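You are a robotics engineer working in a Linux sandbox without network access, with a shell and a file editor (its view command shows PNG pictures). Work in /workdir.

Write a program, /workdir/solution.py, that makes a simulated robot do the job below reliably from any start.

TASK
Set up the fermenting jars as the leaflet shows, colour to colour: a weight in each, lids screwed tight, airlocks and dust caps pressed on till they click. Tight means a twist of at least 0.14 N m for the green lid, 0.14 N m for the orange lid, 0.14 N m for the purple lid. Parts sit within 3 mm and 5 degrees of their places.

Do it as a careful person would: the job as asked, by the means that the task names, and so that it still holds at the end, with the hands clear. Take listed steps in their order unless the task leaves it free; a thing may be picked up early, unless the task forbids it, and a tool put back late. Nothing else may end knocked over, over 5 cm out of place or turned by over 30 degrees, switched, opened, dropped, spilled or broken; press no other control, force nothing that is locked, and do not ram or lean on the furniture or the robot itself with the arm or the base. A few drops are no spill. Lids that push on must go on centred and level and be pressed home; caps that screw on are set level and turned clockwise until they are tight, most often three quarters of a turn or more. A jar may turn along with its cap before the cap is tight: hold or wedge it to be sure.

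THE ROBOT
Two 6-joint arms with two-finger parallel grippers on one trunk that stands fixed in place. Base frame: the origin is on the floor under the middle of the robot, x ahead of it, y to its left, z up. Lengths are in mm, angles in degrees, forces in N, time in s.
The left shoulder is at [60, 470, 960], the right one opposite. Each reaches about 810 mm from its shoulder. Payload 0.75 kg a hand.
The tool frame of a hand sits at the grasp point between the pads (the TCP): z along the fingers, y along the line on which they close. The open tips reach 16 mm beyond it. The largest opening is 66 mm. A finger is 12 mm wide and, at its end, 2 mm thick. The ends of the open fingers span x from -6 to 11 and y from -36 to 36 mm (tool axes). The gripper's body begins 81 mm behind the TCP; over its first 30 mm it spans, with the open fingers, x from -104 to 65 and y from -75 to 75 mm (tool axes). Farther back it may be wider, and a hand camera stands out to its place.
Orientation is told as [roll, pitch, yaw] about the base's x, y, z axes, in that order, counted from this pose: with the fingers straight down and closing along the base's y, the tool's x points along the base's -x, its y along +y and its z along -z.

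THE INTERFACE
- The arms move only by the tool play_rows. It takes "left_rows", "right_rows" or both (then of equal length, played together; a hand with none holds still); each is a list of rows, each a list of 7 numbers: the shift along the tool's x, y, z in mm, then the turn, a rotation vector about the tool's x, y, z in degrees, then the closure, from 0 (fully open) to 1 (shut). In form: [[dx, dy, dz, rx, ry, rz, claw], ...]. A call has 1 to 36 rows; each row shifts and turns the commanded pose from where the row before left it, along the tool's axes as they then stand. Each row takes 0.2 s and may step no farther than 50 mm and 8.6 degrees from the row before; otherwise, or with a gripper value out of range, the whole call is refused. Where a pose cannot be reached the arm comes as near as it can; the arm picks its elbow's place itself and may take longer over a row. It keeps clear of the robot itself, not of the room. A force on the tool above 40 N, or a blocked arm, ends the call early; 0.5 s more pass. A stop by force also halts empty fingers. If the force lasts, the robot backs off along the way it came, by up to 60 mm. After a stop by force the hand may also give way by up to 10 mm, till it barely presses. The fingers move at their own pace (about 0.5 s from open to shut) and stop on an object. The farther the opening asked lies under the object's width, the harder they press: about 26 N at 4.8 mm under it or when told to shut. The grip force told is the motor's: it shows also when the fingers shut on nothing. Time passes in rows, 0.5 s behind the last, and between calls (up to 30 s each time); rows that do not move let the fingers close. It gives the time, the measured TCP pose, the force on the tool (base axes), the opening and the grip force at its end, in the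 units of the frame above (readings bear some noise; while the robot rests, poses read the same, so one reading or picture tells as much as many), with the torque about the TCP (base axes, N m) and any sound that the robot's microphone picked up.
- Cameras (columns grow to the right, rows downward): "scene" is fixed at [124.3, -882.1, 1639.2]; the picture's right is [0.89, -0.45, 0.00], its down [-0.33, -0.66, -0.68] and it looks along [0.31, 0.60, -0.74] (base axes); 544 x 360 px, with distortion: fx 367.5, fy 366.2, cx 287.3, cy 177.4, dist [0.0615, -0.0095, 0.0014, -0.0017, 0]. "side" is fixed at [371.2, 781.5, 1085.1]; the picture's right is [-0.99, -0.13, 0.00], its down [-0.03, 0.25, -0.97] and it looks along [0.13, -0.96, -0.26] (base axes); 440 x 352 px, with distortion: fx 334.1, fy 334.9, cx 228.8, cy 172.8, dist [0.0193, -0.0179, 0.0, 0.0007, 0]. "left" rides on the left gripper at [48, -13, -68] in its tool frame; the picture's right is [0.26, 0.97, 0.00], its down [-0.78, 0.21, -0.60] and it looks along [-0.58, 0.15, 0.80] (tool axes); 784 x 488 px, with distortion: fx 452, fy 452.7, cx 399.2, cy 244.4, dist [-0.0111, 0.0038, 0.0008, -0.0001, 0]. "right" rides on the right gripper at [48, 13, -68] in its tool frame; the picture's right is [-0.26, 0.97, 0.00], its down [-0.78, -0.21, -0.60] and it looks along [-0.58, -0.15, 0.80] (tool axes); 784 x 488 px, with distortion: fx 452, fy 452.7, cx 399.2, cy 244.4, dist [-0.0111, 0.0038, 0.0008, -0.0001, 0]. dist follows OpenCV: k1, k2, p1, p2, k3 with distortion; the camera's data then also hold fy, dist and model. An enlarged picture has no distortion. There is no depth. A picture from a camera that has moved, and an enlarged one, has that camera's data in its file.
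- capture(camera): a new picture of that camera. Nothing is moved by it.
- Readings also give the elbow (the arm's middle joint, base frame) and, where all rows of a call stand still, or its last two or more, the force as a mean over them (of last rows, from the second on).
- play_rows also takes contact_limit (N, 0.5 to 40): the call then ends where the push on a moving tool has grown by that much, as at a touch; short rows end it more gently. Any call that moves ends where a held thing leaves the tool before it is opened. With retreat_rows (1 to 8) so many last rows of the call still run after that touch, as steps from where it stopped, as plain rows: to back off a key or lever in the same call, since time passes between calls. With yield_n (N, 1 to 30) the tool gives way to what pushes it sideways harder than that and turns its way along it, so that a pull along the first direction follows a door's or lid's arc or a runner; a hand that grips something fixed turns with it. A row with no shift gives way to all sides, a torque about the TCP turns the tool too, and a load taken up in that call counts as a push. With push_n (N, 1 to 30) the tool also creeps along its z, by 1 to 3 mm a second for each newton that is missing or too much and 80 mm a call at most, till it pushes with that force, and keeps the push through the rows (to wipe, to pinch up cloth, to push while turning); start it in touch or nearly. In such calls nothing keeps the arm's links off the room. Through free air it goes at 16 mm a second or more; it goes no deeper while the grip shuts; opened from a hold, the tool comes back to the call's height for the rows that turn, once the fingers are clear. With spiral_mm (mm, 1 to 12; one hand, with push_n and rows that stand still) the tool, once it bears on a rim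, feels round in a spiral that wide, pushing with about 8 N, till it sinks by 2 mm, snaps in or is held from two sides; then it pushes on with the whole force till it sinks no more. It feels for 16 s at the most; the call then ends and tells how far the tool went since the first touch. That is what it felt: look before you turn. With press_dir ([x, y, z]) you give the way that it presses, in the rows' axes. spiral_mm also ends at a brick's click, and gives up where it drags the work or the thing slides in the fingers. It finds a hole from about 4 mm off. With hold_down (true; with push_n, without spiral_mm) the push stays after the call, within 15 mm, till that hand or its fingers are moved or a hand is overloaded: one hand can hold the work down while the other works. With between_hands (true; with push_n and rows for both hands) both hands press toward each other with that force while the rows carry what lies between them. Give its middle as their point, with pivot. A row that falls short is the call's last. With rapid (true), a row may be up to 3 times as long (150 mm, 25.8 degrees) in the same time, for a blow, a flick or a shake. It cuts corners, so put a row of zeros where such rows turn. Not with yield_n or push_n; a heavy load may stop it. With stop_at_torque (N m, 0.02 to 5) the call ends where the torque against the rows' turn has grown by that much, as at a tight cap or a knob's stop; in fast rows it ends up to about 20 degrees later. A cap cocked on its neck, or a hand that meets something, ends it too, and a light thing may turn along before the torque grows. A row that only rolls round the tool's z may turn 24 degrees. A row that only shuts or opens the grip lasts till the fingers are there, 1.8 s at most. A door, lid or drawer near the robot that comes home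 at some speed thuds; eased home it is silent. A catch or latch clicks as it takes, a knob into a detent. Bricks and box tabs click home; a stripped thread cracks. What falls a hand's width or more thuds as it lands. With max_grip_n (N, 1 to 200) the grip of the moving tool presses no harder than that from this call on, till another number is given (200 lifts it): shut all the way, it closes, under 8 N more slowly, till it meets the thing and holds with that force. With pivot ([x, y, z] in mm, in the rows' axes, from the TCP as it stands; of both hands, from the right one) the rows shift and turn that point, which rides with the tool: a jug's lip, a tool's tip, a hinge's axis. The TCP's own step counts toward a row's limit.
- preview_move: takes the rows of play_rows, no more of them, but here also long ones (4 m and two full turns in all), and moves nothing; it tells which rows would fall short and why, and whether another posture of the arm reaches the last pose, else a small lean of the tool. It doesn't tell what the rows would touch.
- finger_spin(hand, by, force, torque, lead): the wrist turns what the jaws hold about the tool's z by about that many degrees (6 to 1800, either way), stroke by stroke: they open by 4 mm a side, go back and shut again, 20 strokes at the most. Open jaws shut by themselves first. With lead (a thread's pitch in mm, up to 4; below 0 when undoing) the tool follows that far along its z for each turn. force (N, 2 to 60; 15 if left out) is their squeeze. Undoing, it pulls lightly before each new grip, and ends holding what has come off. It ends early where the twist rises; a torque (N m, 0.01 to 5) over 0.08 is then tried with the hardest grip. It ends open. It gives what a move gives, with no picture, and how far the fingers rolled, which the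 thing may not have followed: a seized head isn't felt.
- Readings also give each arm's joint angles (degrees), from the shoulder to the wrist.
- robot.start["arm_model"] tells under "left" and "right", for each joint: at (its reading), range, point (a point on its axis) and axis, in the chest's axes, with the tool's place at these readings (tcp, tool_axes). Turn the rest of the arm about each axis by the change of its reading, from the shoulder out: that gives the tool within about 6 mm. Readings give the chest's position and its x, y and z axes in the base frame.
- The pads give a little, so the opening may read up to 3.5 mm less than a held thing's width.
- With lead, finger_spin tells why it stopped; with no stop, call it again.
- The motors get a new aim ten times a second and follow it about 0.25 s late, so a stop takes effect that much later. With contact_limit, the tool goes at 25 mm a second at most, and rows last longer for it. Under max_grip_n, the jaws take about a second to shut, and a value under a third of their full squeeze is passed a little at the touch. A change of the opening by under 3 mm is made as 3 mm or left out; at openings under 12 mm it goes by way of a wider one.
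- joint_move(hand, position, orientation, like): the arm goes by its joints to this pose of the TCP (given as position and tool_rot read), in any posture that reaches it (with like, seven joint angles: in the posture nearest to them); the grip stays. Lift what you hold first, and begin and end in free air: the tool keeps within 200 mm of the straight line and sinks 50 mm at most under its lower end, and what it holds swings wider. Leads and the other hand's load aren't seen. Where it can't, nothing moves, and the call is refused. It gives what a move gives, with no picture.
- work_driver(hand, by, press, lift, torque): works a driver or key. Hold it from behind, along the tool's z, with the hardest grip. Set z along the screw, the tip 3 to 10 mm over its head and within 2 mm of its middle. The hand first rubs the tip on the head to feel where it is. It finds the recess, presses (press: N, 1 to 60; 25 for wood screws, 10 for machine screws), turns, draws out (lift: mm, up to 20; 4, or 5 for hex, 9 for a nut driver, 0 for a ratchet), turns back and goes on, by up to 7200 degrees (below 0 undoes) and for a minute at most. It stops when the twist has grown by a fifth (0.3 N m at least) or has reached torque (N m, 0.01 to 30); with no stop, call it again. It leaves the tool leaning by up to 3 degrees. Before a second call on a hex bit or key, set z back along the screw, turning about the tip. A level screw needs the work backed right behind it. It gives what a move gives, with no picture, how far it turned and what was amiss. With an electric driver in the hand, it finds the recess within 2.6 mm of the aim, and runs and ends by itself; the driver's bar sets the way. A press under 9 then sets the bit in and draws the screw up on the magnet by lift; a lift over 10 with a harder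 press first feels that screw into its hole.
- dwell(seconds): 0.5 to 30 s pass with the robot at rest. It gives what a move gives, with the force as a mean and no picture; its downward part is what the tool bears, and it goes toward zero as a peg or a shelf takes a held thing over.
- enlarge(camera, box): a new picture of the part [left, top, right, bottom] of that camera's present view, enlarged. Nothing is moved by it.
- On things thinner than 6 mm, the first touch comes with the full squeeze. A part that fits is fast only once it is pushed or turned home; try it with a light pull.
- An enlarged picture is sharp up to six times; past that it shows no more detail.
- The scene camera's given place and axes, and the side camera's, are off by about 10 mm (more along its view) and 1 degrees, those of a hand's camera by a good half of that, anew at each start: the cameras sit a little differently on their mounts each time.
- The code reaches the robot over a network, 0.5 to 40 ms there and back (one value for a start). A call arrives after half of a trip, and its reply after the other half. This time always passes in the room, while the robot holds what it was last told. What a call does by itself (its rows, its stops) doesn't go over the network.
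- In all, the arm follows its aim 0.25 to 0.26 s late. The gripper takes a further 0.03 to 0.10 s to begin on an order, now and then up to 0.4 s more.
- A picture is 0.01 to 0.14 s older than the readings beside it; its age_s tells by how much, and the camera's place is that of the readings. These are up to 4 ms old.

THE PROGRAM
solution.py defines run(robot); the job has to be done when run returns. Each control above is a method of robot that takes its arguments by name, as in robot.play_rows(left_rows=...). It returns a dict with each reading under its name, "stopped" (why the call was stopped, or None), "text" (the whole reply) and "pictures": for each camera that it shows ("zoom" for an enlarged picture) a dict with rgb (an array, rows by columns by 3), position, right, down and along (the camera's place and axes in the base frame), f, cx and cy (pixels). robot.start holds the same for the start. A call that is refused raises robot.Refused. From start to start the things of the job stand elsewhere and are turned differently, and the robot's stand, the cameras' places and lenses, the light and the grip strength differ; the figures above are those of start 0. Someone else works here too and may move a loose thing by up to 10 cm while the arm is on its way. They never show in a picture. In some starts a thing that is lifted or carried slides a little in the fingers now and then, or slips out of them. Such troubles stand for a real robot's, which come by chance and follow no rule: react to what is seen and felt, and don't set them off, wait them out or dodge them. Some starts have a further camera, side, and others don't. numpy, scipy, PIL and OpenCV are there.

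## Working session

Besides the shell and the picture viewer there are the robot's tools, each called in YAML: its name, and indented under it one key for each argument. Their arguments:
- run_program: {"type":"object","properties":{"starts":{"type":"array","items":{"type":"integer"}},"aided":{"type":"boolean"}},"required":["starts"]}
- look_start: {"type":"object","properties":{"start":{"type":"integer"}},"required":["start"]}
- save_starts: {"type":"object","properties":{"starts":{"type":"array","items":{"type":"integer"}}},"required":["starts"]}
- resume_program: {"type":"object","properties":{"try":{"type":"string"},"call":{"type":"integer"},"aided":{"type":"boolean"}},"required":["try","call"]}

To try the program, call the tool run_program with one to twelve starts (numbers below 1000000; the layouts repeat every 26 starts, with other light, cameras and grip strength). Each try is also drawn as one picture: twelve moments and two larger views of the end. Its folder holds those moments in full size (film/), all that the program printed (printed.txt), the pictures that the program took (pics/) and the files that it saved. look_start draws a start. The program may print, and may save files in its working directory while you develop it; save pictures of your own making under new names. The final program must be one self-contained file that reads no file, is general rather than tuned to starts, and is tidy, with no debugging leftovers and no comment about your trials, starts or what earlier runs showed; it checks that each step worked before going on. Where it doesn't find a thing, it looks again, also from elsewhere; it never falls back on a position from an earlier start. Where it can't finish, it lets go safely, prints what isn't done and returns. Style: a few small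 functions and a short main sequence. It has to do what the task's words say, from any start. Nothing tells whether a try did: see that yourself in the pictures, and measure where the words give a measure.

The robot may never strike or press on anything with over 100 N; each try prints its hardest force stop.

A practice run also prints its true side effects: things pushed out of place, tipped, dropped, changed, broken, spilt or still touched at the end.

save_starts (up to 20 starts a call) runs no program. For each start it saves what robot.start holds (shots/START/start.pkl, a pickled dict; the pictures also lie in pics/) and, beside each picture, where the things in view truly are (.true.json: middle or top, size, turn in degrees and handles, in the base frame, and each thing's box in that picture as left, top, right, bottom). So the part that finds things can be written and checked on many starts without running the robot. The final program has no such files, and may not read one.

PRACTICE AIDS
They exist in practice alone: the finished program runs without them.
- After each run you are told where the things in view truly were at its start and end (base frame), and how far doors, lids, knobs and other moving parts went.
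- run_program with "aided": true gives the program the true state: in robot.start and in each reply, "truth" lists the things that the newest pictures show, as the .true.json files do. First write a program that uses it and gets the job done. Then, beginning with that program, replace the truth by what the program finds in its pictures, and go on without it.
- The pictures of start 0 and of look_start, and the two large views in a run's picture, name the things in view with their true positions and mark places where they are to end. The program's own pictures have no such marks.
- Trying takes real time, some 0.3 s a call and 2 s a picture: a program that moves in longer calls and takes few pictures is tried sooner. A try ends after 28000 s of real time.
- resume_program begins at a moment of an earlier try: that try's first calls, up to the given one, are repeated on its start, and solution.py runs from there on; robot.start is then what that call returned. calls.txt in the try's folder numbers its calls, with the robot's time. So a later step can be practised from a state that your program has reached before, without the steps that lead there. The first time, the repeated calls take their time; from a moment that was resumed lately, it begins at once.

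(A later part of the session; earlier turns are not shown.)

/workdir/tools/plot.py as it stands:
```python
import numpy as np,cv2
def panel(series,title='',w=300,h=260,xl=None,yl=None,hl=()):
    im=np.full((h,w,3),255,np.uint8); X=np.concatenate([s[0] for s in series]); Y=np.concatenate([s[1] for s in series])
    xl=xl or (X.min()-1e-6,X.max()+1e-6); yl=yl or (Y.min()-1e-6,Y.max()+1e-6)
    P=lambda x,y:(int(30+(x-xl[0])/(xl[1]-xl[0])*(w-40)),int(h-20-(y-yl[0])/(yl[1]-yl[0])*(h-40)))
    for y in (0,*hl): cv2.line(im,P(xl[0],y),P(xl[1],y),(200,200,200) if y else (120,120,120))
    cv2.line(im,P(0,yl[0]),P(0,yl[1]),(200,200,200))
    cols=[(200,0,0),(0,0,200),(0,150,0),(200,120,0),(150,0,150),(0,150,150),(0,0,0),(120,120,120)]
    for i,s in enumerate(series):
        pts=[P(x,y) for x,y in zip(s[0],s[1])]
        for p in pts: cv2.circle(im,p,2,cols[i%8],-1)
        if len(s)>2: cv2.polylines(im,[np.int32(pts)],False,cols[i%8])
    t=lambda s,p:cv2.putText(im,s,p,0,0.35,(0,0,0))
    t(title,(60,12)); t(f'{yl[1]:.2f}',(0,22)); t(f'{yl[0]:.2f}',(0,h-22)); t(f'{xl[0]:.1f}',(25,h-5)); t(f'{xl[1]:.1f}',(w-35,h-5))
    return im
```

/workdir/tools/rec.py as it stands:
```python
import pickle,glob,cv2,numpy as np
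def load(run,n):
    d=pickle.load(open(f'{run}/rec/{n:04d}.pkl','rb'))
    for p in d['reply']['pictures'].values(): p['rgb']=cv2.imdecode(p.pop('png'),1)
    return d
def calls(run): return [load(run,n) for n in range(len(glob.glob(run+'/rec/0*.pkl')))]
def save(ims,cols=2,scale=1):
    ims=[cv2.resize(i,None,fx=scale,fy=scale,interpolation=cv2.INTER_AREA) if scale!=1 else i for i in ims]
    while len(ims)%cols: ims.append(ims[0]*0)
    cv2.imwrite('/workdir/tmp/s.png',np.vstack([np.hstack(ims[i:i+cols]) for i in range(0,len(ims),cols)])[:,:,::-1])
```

```bash
cd /workdir; cat src/f_steps.py src/g_main.py src/rec.py mk.sh
```

```text
# ---------------------------------------------------------------- planning

WORK_PLACE = upright([368, -80, TABLE], -90)   # of the holder: both arms reach all its wells there
PAD = np.array([0, 0, 10.0])                   # the middle of the pads in the tool frame
ANY_TILT = (0, 15, 30, 40)
AMPLE = 11                                     # spare room beyond which more is no better
HOLDER_HOLDS = [((0, -39.3, 0), 180, 16), ((47.5, 0, 0), 90, 33), ((-47.5, 0, 0), 90, 33)]   # place, azimuth, width


@dataclass
class Way:
    """How a thing gets somewhere: the arm, its poses for taking it and for setting it, and a score."""
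    arm: Arm
    take: np.ndarray
    put: np.ndarray
    score: float = 0.0


def hand_on(kind, foot, azimuth, tilt):
    """The tool pose for holding a thing; an airlock that is barely in reach is held higher up."""
    axes, height = attitude(azimuth, tilt), kind.grip_z + (kind is AIRLOCK) * max(0, tilt - 40)
    return frame(foot + UP * height - axes @ PAD, axes)


def standoff(kind, pose):
    """The pose from which the hand goes straight along its fingers to hold a thing."""
    return backed(pose, min((kind.height - kind.grip_z + 22) / -pose[2, 2], 66))


def spare_room(arm, kind, pose, blocks):
    """What a hand that goes to this pose and lifts from there has to spare, to the blocks and to a straight wrist."""
    q, before = arm.joints(pose), standoff(kind, pose)
    if q is None or arm.joints(raised(pose, 45), reach=599) is None or arm.joints(before) is None:
        return -np.inf
    return min(clearance([pose, (pose + before) / 2, before], kind.opening, blocks) - 5, q[4] - 11, AMPLE)


def best_hold(arm, kind, foot, tilt, blocks):
    """The score and the pose of the roomiest hold on a thing that stands at foot."""
    best = (-np.inf, None)
    for turn in sorted(range(-60, 61, 10) if tilt > 15 else range(-160, 161, 20), key=abs):
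        if AMPLE - abs(turn) / 30 > best[0]:
            pose = hand_on(kind, foot, arm.bearing(foot) + turn, tilt)
            room = spare_room(arm, kind, pose, blocks)
            if room > 0 and room - abs(turn) / 30 > best[0]:
                best = (room - abs(turn) / 30, pose)
    return best


def plan(bench, part, goal, tilts, onto=None):
    """The best way to bring the part's foot to the goal, or None."""
    ends = (part.at, bench.blocks(part)), (goal, bench.blocks(part, onto))
    for arm in bench.arms_for(part.kind):
        best = Way(arm, None, None, -np.inf)
        for rank, tilt in enumerate(tilts):
            if AMPLE - rank > best.score:
                (first, take), (second, put) = (best_hold(arm, part.kind, foot, tilt, blocks) for foot, blocks in ends)
                best = max(best, Way(arm, take, put, min(first, second) - rank), key=lambda way: way.score)
        if best.take is not None:
            return best
    return None


def plan_fitting(bench, part):
    return plan(bench, part, part.seat, part.kind.tilts, part.target)


def usable(bench, part, foot):
    """Whether a part at foot leaves the work place free and can be taken in its turn, with the jars standing there."""
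    kind = part.kind
    holder = Block(WORK_PLACE, HOLDER_HALF, 0, TABLE + HOLDER.height)
    jars = Block(WORK_PLACE, (WELL_PITCH, 0), JAR.radius, max(kind.home_z + kind.height, JAR.home_z + JAR.height))
    blocks = bench.fixtures + [holder, jars] + [footprint(other) for other in bench.parts if other.kind.home_z > kind.home_z]
    return holder.distance(foot) > kind.radius + 12 and any(
        best_hold(arm, kind, foot, tilt, blocks)[0] > 3 and best_hold(arm, kind, part.seat_at(WORK_PLACE), tilt, [])[0] > 3
        for arm in bench.arms_for(kind) for tilt in kind.tilts)


def plan_parking(bench, part):
    """A way to the nearest free spot from which the part can be fitted, or None."""
    spots = np.array([(x, y, TABLE) for x, y in product(range(300, 621, 20), range(-510, 331, 20))])
    spots = spots[np.min([block.distance(spots) for block in bench.blocks(part)], 0) > part.kind.radius + 25]
    ways = (plan(bench, part, spot, ANY_TILT)
            for spot in sorted(spots, key=lambda spot: norm(spot - part.at)) if usable(bench, part, spot))
    return next(filter(None, islice(ways, 20)), None)


def plan_bringing(bench, holder):
    """A way to carry the holder by the wood around its middle well."""
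    for (point, azimuth, width), arm, tilt in product(HOLDER_HOLDS, bench.arms_for(HOLDER), HOLDER.tilts):
        hold = hand_on(HOLDER, np.array(point), azimuth, tilt)
        ends = [place @ hold for place in (holder.pose, WORK_PLACE)]
        HOLDER.width, HOLDER.opening = width, width + 18
        if all(spare_room(arm, HOLDER, pose, bench.blocks(holder)) > 3 for pose in ends):
            return Way(arm, *ends)
    return None


# ---------------------------------------------------------------- handling

IN_HAND = np.array([3, 0.5, 3, 1, 4, 1e-3])
SEATED = np.array([5, 5, 3, 1, 1, 1e-3])
TIGHT = 0.28   # N m as read: the twist asked for, the wrist's friction and a margin


def gripped(arm):
    return abs(arm.gap - arm.held.kind.width) < 4.5


def check_grip(arm):
    if not gripped(arm):
        raise Trouble(f"the {arm.held} isn't in the fingers")


def grasp(bench, arm, thing, pose, roll=None):
    """Goes to a thing along the fingers and closes them on it."""
    before = standoff(thing.kind, pose)
    if roll is not None or norm(difference(arm.pose, before)) > 8 or abs(arm.gap - thing.kind.opening) > 3:
        arm.opening = thing.kind.opening
        bench.go(arm, arm.joints(before, roll, reach=603))
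    arm.settle(before, pose[:3, 1:2].T, within=1.5)
    arm.move(pose, step=8)
    if norm((arm.pose - pose)[:3, 3]) > 7:
        raise Trouble(f"the fingers are held up on their way to the {thing}")
    arm.settle(pose, np.eye(3), within=2.5)
    arm.grip(0)
    arm.held, arm.took, thing.origin = thing, pose, replace(thing)
    check_grip(arm)
    across = arm.pose[:3, 1]
    centred = upright(thing.at + across * (across @ (arm.pose[:3, 3] - thing.at)), np.degrees(np.arctan2(-across[0], across[1])))
    thing.put(thing.pose if thing.kind is HOLDER else centred, arm)


def take(bench, thing, planner):
    """Looks where the thing is now, takes it in the way that the planner gives, and lifts it."""
    for _ in range(4):
        way, before = planner(bench, thing), thing.pose
        if way is None:
            raise Trouble(f"there is no way to take the {thing}")
        way.arm.opening = thing.kind.opening
        bench.locate(way.arm, thing, standoff(thing.kind, way.take))
        if norm(difference(thing.pose, before)) < 5:
            pose = thing.pose @ inv(before) @ way.take
            grasp(bench, way.arm, thing, pose)
            way.arm.load = thing.kind.weight
            way.arm.move(raised(pose, 40), step=8)
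            check_grip(way.arm)
            return way
    raise Trouble(f"the {thing} isn't seen at one place")


def holding(arm, pose, foot):
    """The tool pose, turned about as the given one, at which the held thing stands upright at foot."""
    axes = rot(np.degrees(np.cross((pose @ arm.held.local)[:3, 2], UP))) @ pose[:3, :3]
    return frame(foot - axes @ arm.held.local[:3, 3], axes)


def measure_held(arm):
    """Corrects from a picture how the thing lies in the fingers."""
    check_grip(arm)
    match = View(arm).fit(arm.held, arm.held.pose, IN_HAND, reaches=(12, 8, 5, 3, 2))
    if match.quality > GOOD:
        arm.held.put(match.pose, arm)


def lower(bench, arm, pose, foot, travel):
    """Lowers the held thing into its seat at foot, trying round about if it catches; gives the tool pose for the seat."""
    thing = arm.held
    bench.go(arm, arm.joints(raised(pose, travel + 12), reach=603))
    for n in range(15):
        if n % 5 == 0:
            measure_held(arm)
            pose = holding(arm, pose, foot)
        aim = shifted(pose, rot(UP * 137.5 * n)[0] * min(n, 1.3 + n / 7))
        arm.move(raised(aim, travel + 4), step=8)
        arm.settle(raised(aim, travel + 4))
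        arm.move(raised(aim, max(travel - 9, 0)), step=4)
        if thing.at[2] - foot[2] < max(travel - 5, 4):
            pose, arm.load = frame([*arm.pose[:2, 3], pose[2, 3]], pose[:3, :3]), 0
            arm.move(pose, step=5, force=-UP)
            return pose
        arm.move(raised(aim, travel + 6), step=8)
    raise Trouble(f"the {thing} doesn't go in")


def press(arm, pose):
    """Presses the held part, harder and harder, till it clicks."""
    for force in (6, 11, 16, 22, 28):
        if "snap" not in arm.heard:
            arm.move(raised(pose, max(0, arm.pose[2, 3] - pose[2, 3] - 3)), force=-force * UP)
    if "snap" not in arm.heard:
        raise Trouble(f"the {arm.held} didn't click")


def release(arm, on):
    """Takes the push off, lets the held thing go where it stands and draws the hand back."""
    thing, arm.load = arm.held, 0
    arm.follow([arm.q], rest=1)
    thing.put(upright(thing.at, yaw_of(thing.pose)), on)
    arm.grip(thing.kind.opening)
    arm.held = None
    arm.move(standoff(thing.kind, arm.pose), step=12)


def screw(bench, lid):
    """Turns the lid clockwise, stroke by stroke, till it is tight; pressing it down keeps the jar from turning."""
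    arm = bench.arms[1]
    unwound = lambda foot: np.r_[arm.joints(hand_on(LID, foot, 0, 0), reach=603)[:5], -165]
    for _ in range(4):
        grasp(bench, arm, lid, arm.tool(unwound(lid.at)), unwound(lid.at))
        q, twists = unwound(lid.seat), [0]
        arm.follow([q], force=-20 * UP)
        while q[5] < 160 and min(twists[-2:]) < TIGHT:
            q = q + [0, 0, 0, 0, 0, 30]
            arm.follow([q], force=-20 * UP)
            twists.append(arm.twist)
        release(arm, lid.target)
        if min(twists[-2:]) >= TIGHT:
            return
    raise Trouble(f"the {lid} doesn't get tight")


def shove(arm, start, goal):
    """Pushes along a straight way in short strokes, making up for the arm's give with more force."""
    way, force = difference(goal, start), np.zeros(3)
    for part in np.linspace(0, 1, int(norm(way[:3]) / 12) + 2):
        pose = nudged(start, way * part)
        arm.move(pose, force=force)
        levers = arm.jacobian(arm.q)[:2]
        force[:2] += 0.6 * np.linalg.solve(levers / STIFFNESS @ levers.T, (pose - arm.pose)[:2, 3] / 1000)
        force *= 25 / max(norm(force), 25)
    arm.follow([arm.q])


# ---------------------------------------------------------------- the steps of the job

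def park(bench, part):
    way = take(bench, part, plan_parking)
    lower(bench, way.arm, way.put, np.r_[apply(way.put, PAD)[:2], TABLE], 0)
    release(way.arm, None)


def clear_work_place(bench):
    for part in bench.parts:
        if norm(part.at - WORK_PLACE[:3, 3]) < 320 and not usable(bench, part, part.at):
            park(bench, part)


def bring_holder(bench):
    holder = bench.holder
    arm = take(bench, holder, plan_bringing).arm
    if bench.holder_place is None:
        bench.holder_place = holder.origin.pose
    start, end = (raised(place, 50) for place in (holder.origin.pose, WORK_PLACE))
    detours = [nudged(start, difference(end, start) * part - [0, aside, 0, 0, 0, 0])
               for aside in range(0, 121, 20) for part in (0.5, 0.3, 0.15)]
    routes = [[place @ inv(holder.local) for place in (start, via, end)] for via in detours]
    swept = lambda route: [nudged(a, difference(b, a) * part) for a, b in zip(route, route[1:]) for part in np.linspace(0, 1, 9)]
    room = lambda route: min(clearance(swept(route), arm.gap, bench.blocks(holder), holder), 15)
    for pose in max(routes, key=room):
        arm.move(pose, step=12)
        check_grip(arm)
    arm.move(WORK_PLACE @ inv(holder.local), step=6)
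    release(arm, None)
    holder.local[2, 3] = TABLE
    bench.locate(arm, holder, arm.pose)


def set_in_place(bench, part):
    if plan_fitting(bench, part) is None:
        park(bench, part)
    way = plan_fitting(bench, part)
    way.arm.opening = WIDEST
    bench.locate(way.arm, part.target, standoff(part.kind, way.put))
    way = take(bench, part, plan_fitting)
    way.arm.heard = ""
    pose = lower(bench, way.arm, way.put, part.seat, part.kind.travel)
    if part.kind in (AIRLOCK, CAP):
        press(way.arm, pose)
    release(way.arm, part.target)


def fit_one(bench, kind):
    """Fits the next part of this kind that can be got at, and checks that it is seated."""
    left = [part for part in bench.parts if part.kind is kind and not part.done]
    part = next((part for part in left if part.on or plan_fitting(bench, part)), left[0])
    if not part.on:
        set_in_place(bench, part)
    if kind is LID:
        screw(bench, part)
    bench.locate(bench.busy, part, bench.busy.pose, sigma=SEATED)
    if norm(part.at - part.seat) > 3:
        raise Trouble(f"the {part} isn't seated")
    part.done = True


def slide_back(bench):
    """Pushes the holder back to its place with the tips of the open fingers."""
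    arm, holder = bench.arms[1], bench.holder
    arm.opening = WIDEST
    hands = [frame([0, -HOLDER_HALF[1] - 13, 29], attitude(90, tilt)) for tilt in (45, 50)]
    for _ in range(6):
        bench.locate(arm, holder)
        rest = difference(bench.holder_place, holder.pose)
        if rest[0] < 15:
            break
        stage = rest * min(1, 90 / rest[0])
        start, goal, hand = next((holder.pose @ hand, goal, hand) for turn in (1, 0.5, 0, -1) for hand in hands
                                 for goal in [nudged(holder.pose, stage * (1, 1, 0, 0, 0, turn)) @ hand]
                                 if arm.joints(goal) is not None)
        before = shifted(start, -8 * holder.pose[:3, 1])
        bench.go(arm, arm.joints(raised(before, 30), reach=603))
        arm.move(before, step=8)
        shove(arm, start, goal)
        holder.put(upright(np.r_[(arm.pose @ inv(hand))[:2, 3], TABLE], yaw_of(goal @ inv(hand))), None)
        arm.move(backed(arm.pose, 25), step=12)
    if norm(rest[:2]) > 40 or abs(rest[5]) > 25:
        raise Trouble("the holder is not back in its place")


def recover(bench):
    """Gets the working arm clear and in step again, and puts back what it still holds."""
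    arm = bench.busy
    thing, arm.load = arm.held, 0
    if thing and (thing.origin.on or not gripped(arm)):
        arm.held = None
        arm.grip(thing.kind.opening)
        fallen = upright([*thing.at[:2], thing.kind.rest_z], yaw_of(thing.pose))
        thing.put(thing.origin.pose if thing.origin.on else fallen, thing.origin.on)
    arm.rise(60)
    arm.jump(arm.q)
    if arm.held:
        lower(bench, arm, arm.took, thing.origin.at, 15)
        release(arm, None)


def attempt(bench, step, *arguments):
    """Does a step, starting it afresh a few times if it goes wrong."""
    for tries_left in (3, 2, 1, 0):
        try:
            return step(bench, *arguments)
        except Trouble as trouble:
            print(f"{step.__name__}: {trouble}")
            recover(bench)
            if not tries_left:
                raise


def run(robot):
    bench = Bench(robot)
    try:
        attempt(bench, Bench.survey)
        attempt(bench, clear_work_place)
        attempt(bench, bring_holder)
        for part in bench.parts:
            attempt(bench, fit_one, part.kind)
        attempt(bench, slide_back)
    except Trouble:
        print("Not done:", ", ".join([str(part) for part in bench.parts if not part.done] + ["holder back in its place"]))
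    bench.withdraw()

# ---- development recorder (not part of the final program)
import pickle as _pk, os as _os, time as _time, traceback as _tb
np.set_printoptions(precision=1, suppress=True, linewidth=220)
T0 = _time.time()
def say(*a):
    with open('log.txt', 'a') as f: f.write(' '.join(map(str, a)) + '\n')
class Recorder:
    def __init__(s, robot, n=0):
        s.robot, s.start, s.Refused, s.n, s.truth, s.time = robot, robot.start, robot.Refused, n, {}, 0
        _os.makedirs('rec', exist_ok=True); s.keep('start', {}, robot.start)
    def keep(s, name, k, r):
        s.last = r; s.time = r.get('time', s.time); pics = {c: {a: b for a, b in p.items() if a != 'rgb'} for c, p in (r.get('pictures') or {}).items()}
        if name in ('capture', 'start'):
            for c, p in (r.get('pictures') or {}).items(): pics[c]['png'] = cv2.imencode('.png', p['rgb'], [16, 1])[1]
        else: pics = {}
        _pk.dump(dict(name=name, args=k, reply={**r, 'pictures': pics}, state=state(B[0]) if B and name == 'capture' else None), open(f'rec/{s.n:04d}.pkl', 'wb')); s.n += 1
    def __getattr__(s, name):
        def call(**k):
            r = getattr(s.robot, name)(**k); s.keep(name, k, r); return r
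        return call
MOVES = []; B = []; G = [np.eye(4)]
def state(b):
    al = [b.holder] + b.parts + b.arms; ix = lambda o: None if o is None else next(i for i, a in enumerate(al) if a is o)
    return dict(things=[(t.local, ix(t.on), t.done) for t in al[:16]], busy=ix(b.busy), place=b.holder_place, fix=[(f.pose, f.half, f.radius, f.top) for f in b.fixtures], G=G[0],
                arms=[dict({k: v for k, v in vars(a).items() if k not in ('robot', 'held', 'optics')}, held=ix(a.held)) for a in b.arms])
def restore(b, d):
    al = [b.holder] + b.parts + b.arms; ob = lambda i: None if i is None else al[i]
    for t, (l, on, done) in zip(al, d['things']): t.local, t.on, t.done = l, ob(on), done
    for a, v in zip(b.arms, d['arms']): vars(a).update(v); a.held = ob(v['held'])
    b.busy, b.holder_place, b.fixtures, G[0] = ob(d['busy']), d['place'], [Block(*f) for f in d['fix']], d['G']
def true_of(thing, r):
    food = {'green': 'cabbage', 'orange': 'carrot', 'purple': 'beetroot'}
    name = {HOLDER: 'jar holder', WEIGHT: 'pickle weight', JAR: f'{food.get(thing.colour)} jar'}.get(thing.kind, str(thing))
    c = [t for t in r.get('truth') or [] if t['name'] == name]
    if not c: return None
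    t = min(c, key=lambda t: norm(np.array(t['centre']) - thing.at)); return np.array(t['centre'], float), t
def vs_truth(thing, r):
    t = true_of(thing, r)
    if t is None: return ''
    return f"ERR{apply(G[0] @ thing.pose, UP * thing.kind.height / 2) - t[0]} tilt{t[1]['tilt']}" + (f" yaw{yaw_of(G[0] @ thing.pose) - t[1]['yaw']:.1f}" if thing.kind is HOLDER else '')
def _logged(method):
    inner = getattr(Arm, method)
    def outer(s, *a, **k):
        q0, n0 = s.q, s.robot.n
        try: return inner(s, *a, **k)
        finally:
          if s.robot.n > n0:
            r = s.robot.last; e = ''
            if method == 'follow':
                F = (a[1:2] or [k.get('force', (0, 0, 0))])[0]
                e = f'e{difference(s.pose, s.tool(a[0][-1]))} n{len(a[0])}' + (f' f{np.array(F)}' if np.any(F) else '')
                MOVES.append(dict(n=s.robot.n - 1, side=s.side, q0=q0, path=np.array(a[0]), q=s.q, cmd=s.command, load=s.load, force=F, held=s.held is not None))
            extra = [l for l in r['text'].split('\n') if not l.startswith(('left_', 'right_', 'time', 'chest', 'left joints', 'right joints'))]
            say(f"  #{s.robot.n - 1} {s.robot.time:.0f}s {s.side[0]} {method} p{s.pose[:3, 3]}", e, f"F{np.round(r[s.side + '_contact_force']).astype(int)[2]} Mz{s.twist} g{s.gap}", r['stopped'] or '', extra or '')
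    setattr(Arm, method, outer)
for _m in ('follow', 'jump', 'grip'): _logged(_m)
LASTFIT = [None]; _fit = View.fit
def _f(s, *a, **k): LASTFIT[0] = _fit(s, *a, **k); return LASTFIT[0]
View.fit = _f
_measure = Bench.measure
def _m2(b, view, thing, *a, **k):
    at = thing.at; ok = _measure(b, view, thing, *a, **k); rb = view.arm.robot
    say(f" #{rb.n - 1} SEE {thing} q{LASTFIT[0].quality:.2f} at{thing.at} d{thing.at - at}", vs_truth(thing, rb.last), '' if ok else 'NOT SEEN'); return ok
Bench.measure = _m2
_mh = measure_held
def measure_held(arm):
    t = arm.held; p = t.pose; _mh(arm); rb = arm.robot
    say(f" #{rb.n - 1} HELD {t} q{LASTFIT[0].quality:.2f} d{difference(LASTFIT[0].pose, p)}", vs_truth(t, rb.last), '| target', vs_truth(t.target, rb.last) if t.target else '')
_find = find
def find(thing, views, others):
    ok = _find(thing, views, others); say(f" FIND {thing} in {len(views)}:", thing.at if ok else 'no'); return ok
_cal = calibrate
TRUE = {}; _vi = View.__init__
def _vi2(s, arm, rgb=None):
    _vi(s, arm, rgb); s.reply = arm.robot.last
View.__init__ = _vi2
def calibrate(arms, things, views):
    t0 = _time.time(); _cal(arms, things, views); say(f'calibrated in {_time.time() - t0:.0f}s', [a.errors for a in arms])
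    r = dict(truth=[t for v in views for t in v.reply.get('truth') or []]); K = [t for t in things if t.local is not None and true_of(t, r)]
    if K:
        P = np.array([t.at[:2] @ (1, 1j) for t in K]); Q = np.array([true_of(t, r)[0][:2] @ (1, 1j) for t in K]); ok = abs(P - Q) < 20; P, Q = P[ok], Q[ok]
        z = np.vdot(P - P.mean(), Q - Q.mean()); z /= abs(z); t = Q.mean() - z * P.mean(); G[0] = upright([t.real, t.imag, 0], np.angle(z, deg=True))
        say('gauge', G[0][:2, 3], round(yaw_of(G[0]), 2), [f"{t.colour[0]}{t.kind.name[0]}:{norm((apply(G[0], t.at) - true_of(t, r)[0])[:2]):.1f}" for t in K])
_attempt = attempt; _print = print
def print(*a): say('!!', *a); _print(*a)
def attempt(bench, step, *a):
    rb = bench.arms[0].robot
    say(f"== {step.__name__} {a[0].name if a else ''} call {rb.n - 1} t{rb.time:.0f} real{_time.time() - T0:.0f}")
    _pk.dump(state(bench), open(f'rec/state{rb.n - 1:04d}.pkl', 'wb')); _pk.dump(MOVES, open('moves.pkl', 'wb'))
    return _attempt(bench, step, *a)
_init = Bench.__init__
def _init2(b, robot): _init(b, robot); B[:] = [b]
Bench.__init__ = _init2
_run = run
def run(robot):
    try:
        if RESUME is None: return _run(Recorder(robot))
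        folder, n = RESUME; start = _pk.load(open(f'/workdir/runs/{folder}/rec/0000.pkl', 'rb'))['reply'] if _os.path.exists(f'/workdir/runs/{folder}/rec/0000.pkl') else None
        for p in start['pictures'].values(): p['rgb'] = cv2.imdecode(p.pop('png'), 1)
        rb = Recorder(robot, n); rb.start = start; bench = Bench(rb); restore(bench, _pk.load(open(f'/workdir/runs/{folder}/rec/state{n:04d}.pkl', 'rb')))
        if bench.holder_place is None:
            attempt(bench, clear_work_place); attempt(bench, bring_holder)
        for part in [p for p in bench.parts if not p.done][:STEPS]: attempt(bench, fit_one, part.kind)
        if all(p.done for p in bench.parts): attempt(bench, slide_back)
        bench.withdraw()
    except Exception:
        say(_tb.format_exc()); raise
    finally:
        say(f'end real{_time.time() - T0:.0f} cpu{_time.process_time():.0f}'); _pk.dump(MOVES, open('moves.pkl', 'wb'))
#!/bin/bash
# ./mk.sh final | dev [folder call [steps]]
cd /workdir; cat src/[a-g]_*.py > solution.py
if [ "$1" != final ]; then
  if [ -n "$2" ]; then echo "RESUME, STEPS = ('$2', $3), ${4:-99}" >> solution.py; else echo "RESUME = None" >> solution.py; fi
  cat src/rec.py >> solution.py
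fi
python3 -m py_compile solution.py && wc -l solution.py
```

```bash
cd /workdir; ls runs | tail -12; ls runs/021_50* | head; cat tools/lg.sh; cat tools/drift.py; cat tools/scr.py; cat tools/ed.py; nproc; free -g
```

```text
018_start14
018_start31
018_start44
018_start59
019_start12
020_start12
021_start1
021_start12
021_start21
021_start33
021_start50
021_start6
# lg.sh RUN START FROM TO : compact log
awk -v a=$3 -v b=$4 '{ if (match($0,/#[0-9]+/)) n=substr($0,RSTART+1,RLENGTH-1)+0; if (n>=a && n<=b) print }' /workdir/runs/$1_start$2/log.txt | sed -E 's/ +/ /g; s/\[ /[/g; s/ \]/]/g; s/ follow//; s/(e\[[^ ]+ [^ ]+ [^ ]+) [^]]*\]/\1]/; s/-0\. /0 /g; s/\. / /g; s/ tilt0//g' | cut -c1-${5:-170}
import sys; sys.path.insert(0,'/workdir/tools')
from offl import *
from plot import panel
ims=[]
for run in sys.argv[1:]:
    M=pickle.load(open(run+'/moves.pkl','rb')); rb=types.SimpleNamespace(start=load(run,0)['reply']); a=Arm(rb,'right')
    J=[int(l.split()[0][1:]) for l in open(run+'/log.txt') if ' r jump' in l]
    X=np.array([[m['n'],*difference(a.tool(m['q']),a.tool(m['path'][-1]))] for m in M if m['side']=='right' and len(m['path'])>3 and not np.any(m['force'])])
    ims.append(panel([(X[:,0],X[:,k].clip(-5,5)) for k in (1,2,3)]+[(np.array(J),np.full(len(J),4.9))],run+' x red y blue z green, jumps orange',w=780,h=240,yl=(-5,5)))
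    ims.append(panel([(X[:,0],X[:,k].clip(-1,1)) for k in (4,5,6)],'rot',w=780,h=240,yl=(-1,1)))
save(ims,2)
import sys,re,glob
for f in sorted(glob.glob(f'runs/{sys.argv[1]}*/log.txt')):
    out=''; lid=False
    for l in open(f):
        if l.startswith('=='):
            if out: print(f.split('/')[1][9:],out)
            out=''; lid='fit_one lid' in l
        if not lid: continue
        m=re.search(r'p\[(.*?)\] +e\[(.*?)\] n\d+ f\[.*-(1\d|2\d)\.\] F(\S+) Mz(\S+) g(\S+)',l)
        if m: out+=f"{float(m[5])*100:.0f} "; last=m
        elif 'grip' in l and 'g66' in l.replace('g65.9','g66').replace('g65.8','g66').replace('g65.7','g66') and out: out+=f"(z{last[1].split()[2]} e{','.join(last[2].split()[:2])}) | "
        elif l.startswith('!!'): out+=l[11:45].strip()+' '
    if out: print(f.split('/')[1][9:],out)
def sub(f,a,b,cnt=1):
    s=open(f'/workdir/src/{f}.py').read(); assert s.count(a)>=1,(f,a); open(f'/workdir/src/{f}.py','w').write(s.replace(a,b,cnt))
def between(f,a,b,new):
    s=open(f'/workdir/src/{f}.py').read(); i=s.index(a); j=s.index(b,i) if b else len(s); open(f'/workdir/src/{f}.py','w').write(s[:i]+new+s[j:])
A,B,C,D,E,F,G='a_geometry b_arm c_things d_vision e_bench f_steps g_main'.split()
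2
               total        used        free      shared  buff/cache   available
Mem:               3           0           3           0           0           3
Swap:              0           0           0ls: cannot access 'runs/021_50*': No such file or directory
```

View /workdir/start0/pics/000_scene.png

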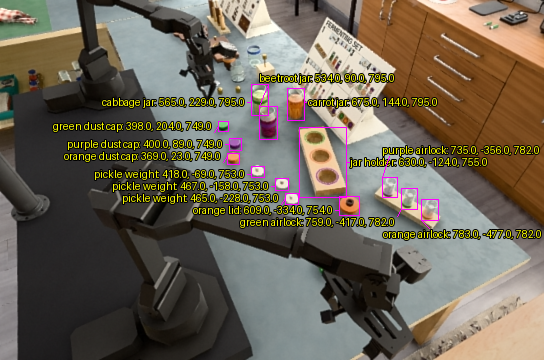

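```bash
cd /workdir; grep -n '^==\|^!!' runs/021_start50/log.txt | cut -c1-140; python3 tools/scr.py 021
```

```text
1:== survey  call 0 t0 real0
31:== clear_work_place  call 35 t67 real261
40:!! clear_work_place: the right arm can't take a straight way
106:== bring_holder  call 108 t221 real445
123:== fit_one jar call 124 t260 real495
145:== fit_one jar call 145 t301 real554
164:== fit_one jar call 163 t340 real608
185:== fit_one weight call 183 t372 real659
210:!! fit_one: the weight for the green jar can't be seen in its place
217:!! fit_one: the weight for the green jar isn't seated
222:!! fit_one: the weight for the green jar isn't seated
227:== fit_one weight call 221 t436 real746
248:== fit_one weight call 241 t473 real808
267:== fit_one lid call 259 t510 real861
343:== fit_one lid call 339 t680 real1101
453:!! fit_one: the orange lid doesn't go in
540:== fit_one lid call 539 t1007 real1642
601:== fit_one airlock call 602 t1131 real1830
628:== fit_one airlock call 628 t1178 real1903
656:== fit_one airlock call 655 t1222 real1969
681:== fit_one dust cap call 679 t1262 real2021
686:!! fit_one: the left arm was stopped: out of reach
692:!! fit_one: the left arm was stopped: out of reach
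698:!! fit_one: the left arm was stopped: out of reach
706:!! fit_one: the left arm was stopped: out of reach
709:!! Not done: purple dust cap, orange dust cap, green dust cap, holder back in its place
12 -17 14 15 14 4 10 12 12 14 15 12 9 (z861.7 e0.8,1.5) | -19 14 12 12 15 12 12 24 18 32 45 (z859.3 e0.3,1.) | 
12 14 10 21 19 12 14 13 10 14 18 13 12 (z865.6 e1.5,0.8) | -5 14 12 16 16 17 13 25 32 36 (z864.5 e1.8,0.1) | 
12 the purple jar can't be seen in i the purple jar can't be seen in i (z864.5 e1.8,0.1) | -10 15 11 15 14 16 12 15 10 15 9 10 (z861.9 e-0.6,-0.3) | 4 12 11 7 11 16 15 25 23 24 15 24 (z857.4 e-4.2,-3.9) | 17 25 18 22 30 25 27 36 24 20 15 30 (z858.5 e-2.1,-3.7) | -5 24 18 17 27 28 29 (z859. e-1.9,-1.9) | the purple lid isn't seated 15 47 38 (z862. e-2.8,-1.) | the purple lid isn't seated : purple lid, green airlock, orang 
50 -14 11 14 12 8 8 12 11 13 12 11 8 (z855. e-0.5,-2.5) | -14 14 13 12 12 16 24 35 27 11 38 26 (z852.3 e-1.1,-4.5) | 7 31 42 (z851.7 e-2.3,-2.7) | 
50 the orange lid doesn't go in (z851.7 e-2.3,-2.7) | (z851.7 e-2.3,-2.7) | 5 14 12 11 17 12 12 16 13 13 13 19 (z862.6 e0.6,-0.1) | -1 16 9 11 13 15 16 32 26 19 19 32 (z859.5 e0.5,-2.8) | -5 28 29 (z859.9 e-1.9,-0.8) | 
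50 -10 12 14 8 11 13 8 13 12 17 11 11 (z860.6 e-1.6,-2.3) | -3 12 5 7 16 10 16 34 28 (z858.8 e-0.8,-1.9) | 
6 -6 11 12 13 13 15 14 11 13 8 11 11 (z860.7 e-0.2,-0.) | -11 10 11 13 14 9 13 31 33 (z858.2 e-0.8,-0.7) | 
6 -7 15 12 16 12 15 14 11 14 12 13 16 (z864.8 e0.9,-0.9) | -4 14 18 9 13 11 10 30 31 (z862.9 e1.7,-1.9) | 
6 the purple jar can't be seen in i the purple jar can't be seen in i the purple jar can't be seen in i the purple jar can't be seen in i : purple lid, green airlock, orang 
```

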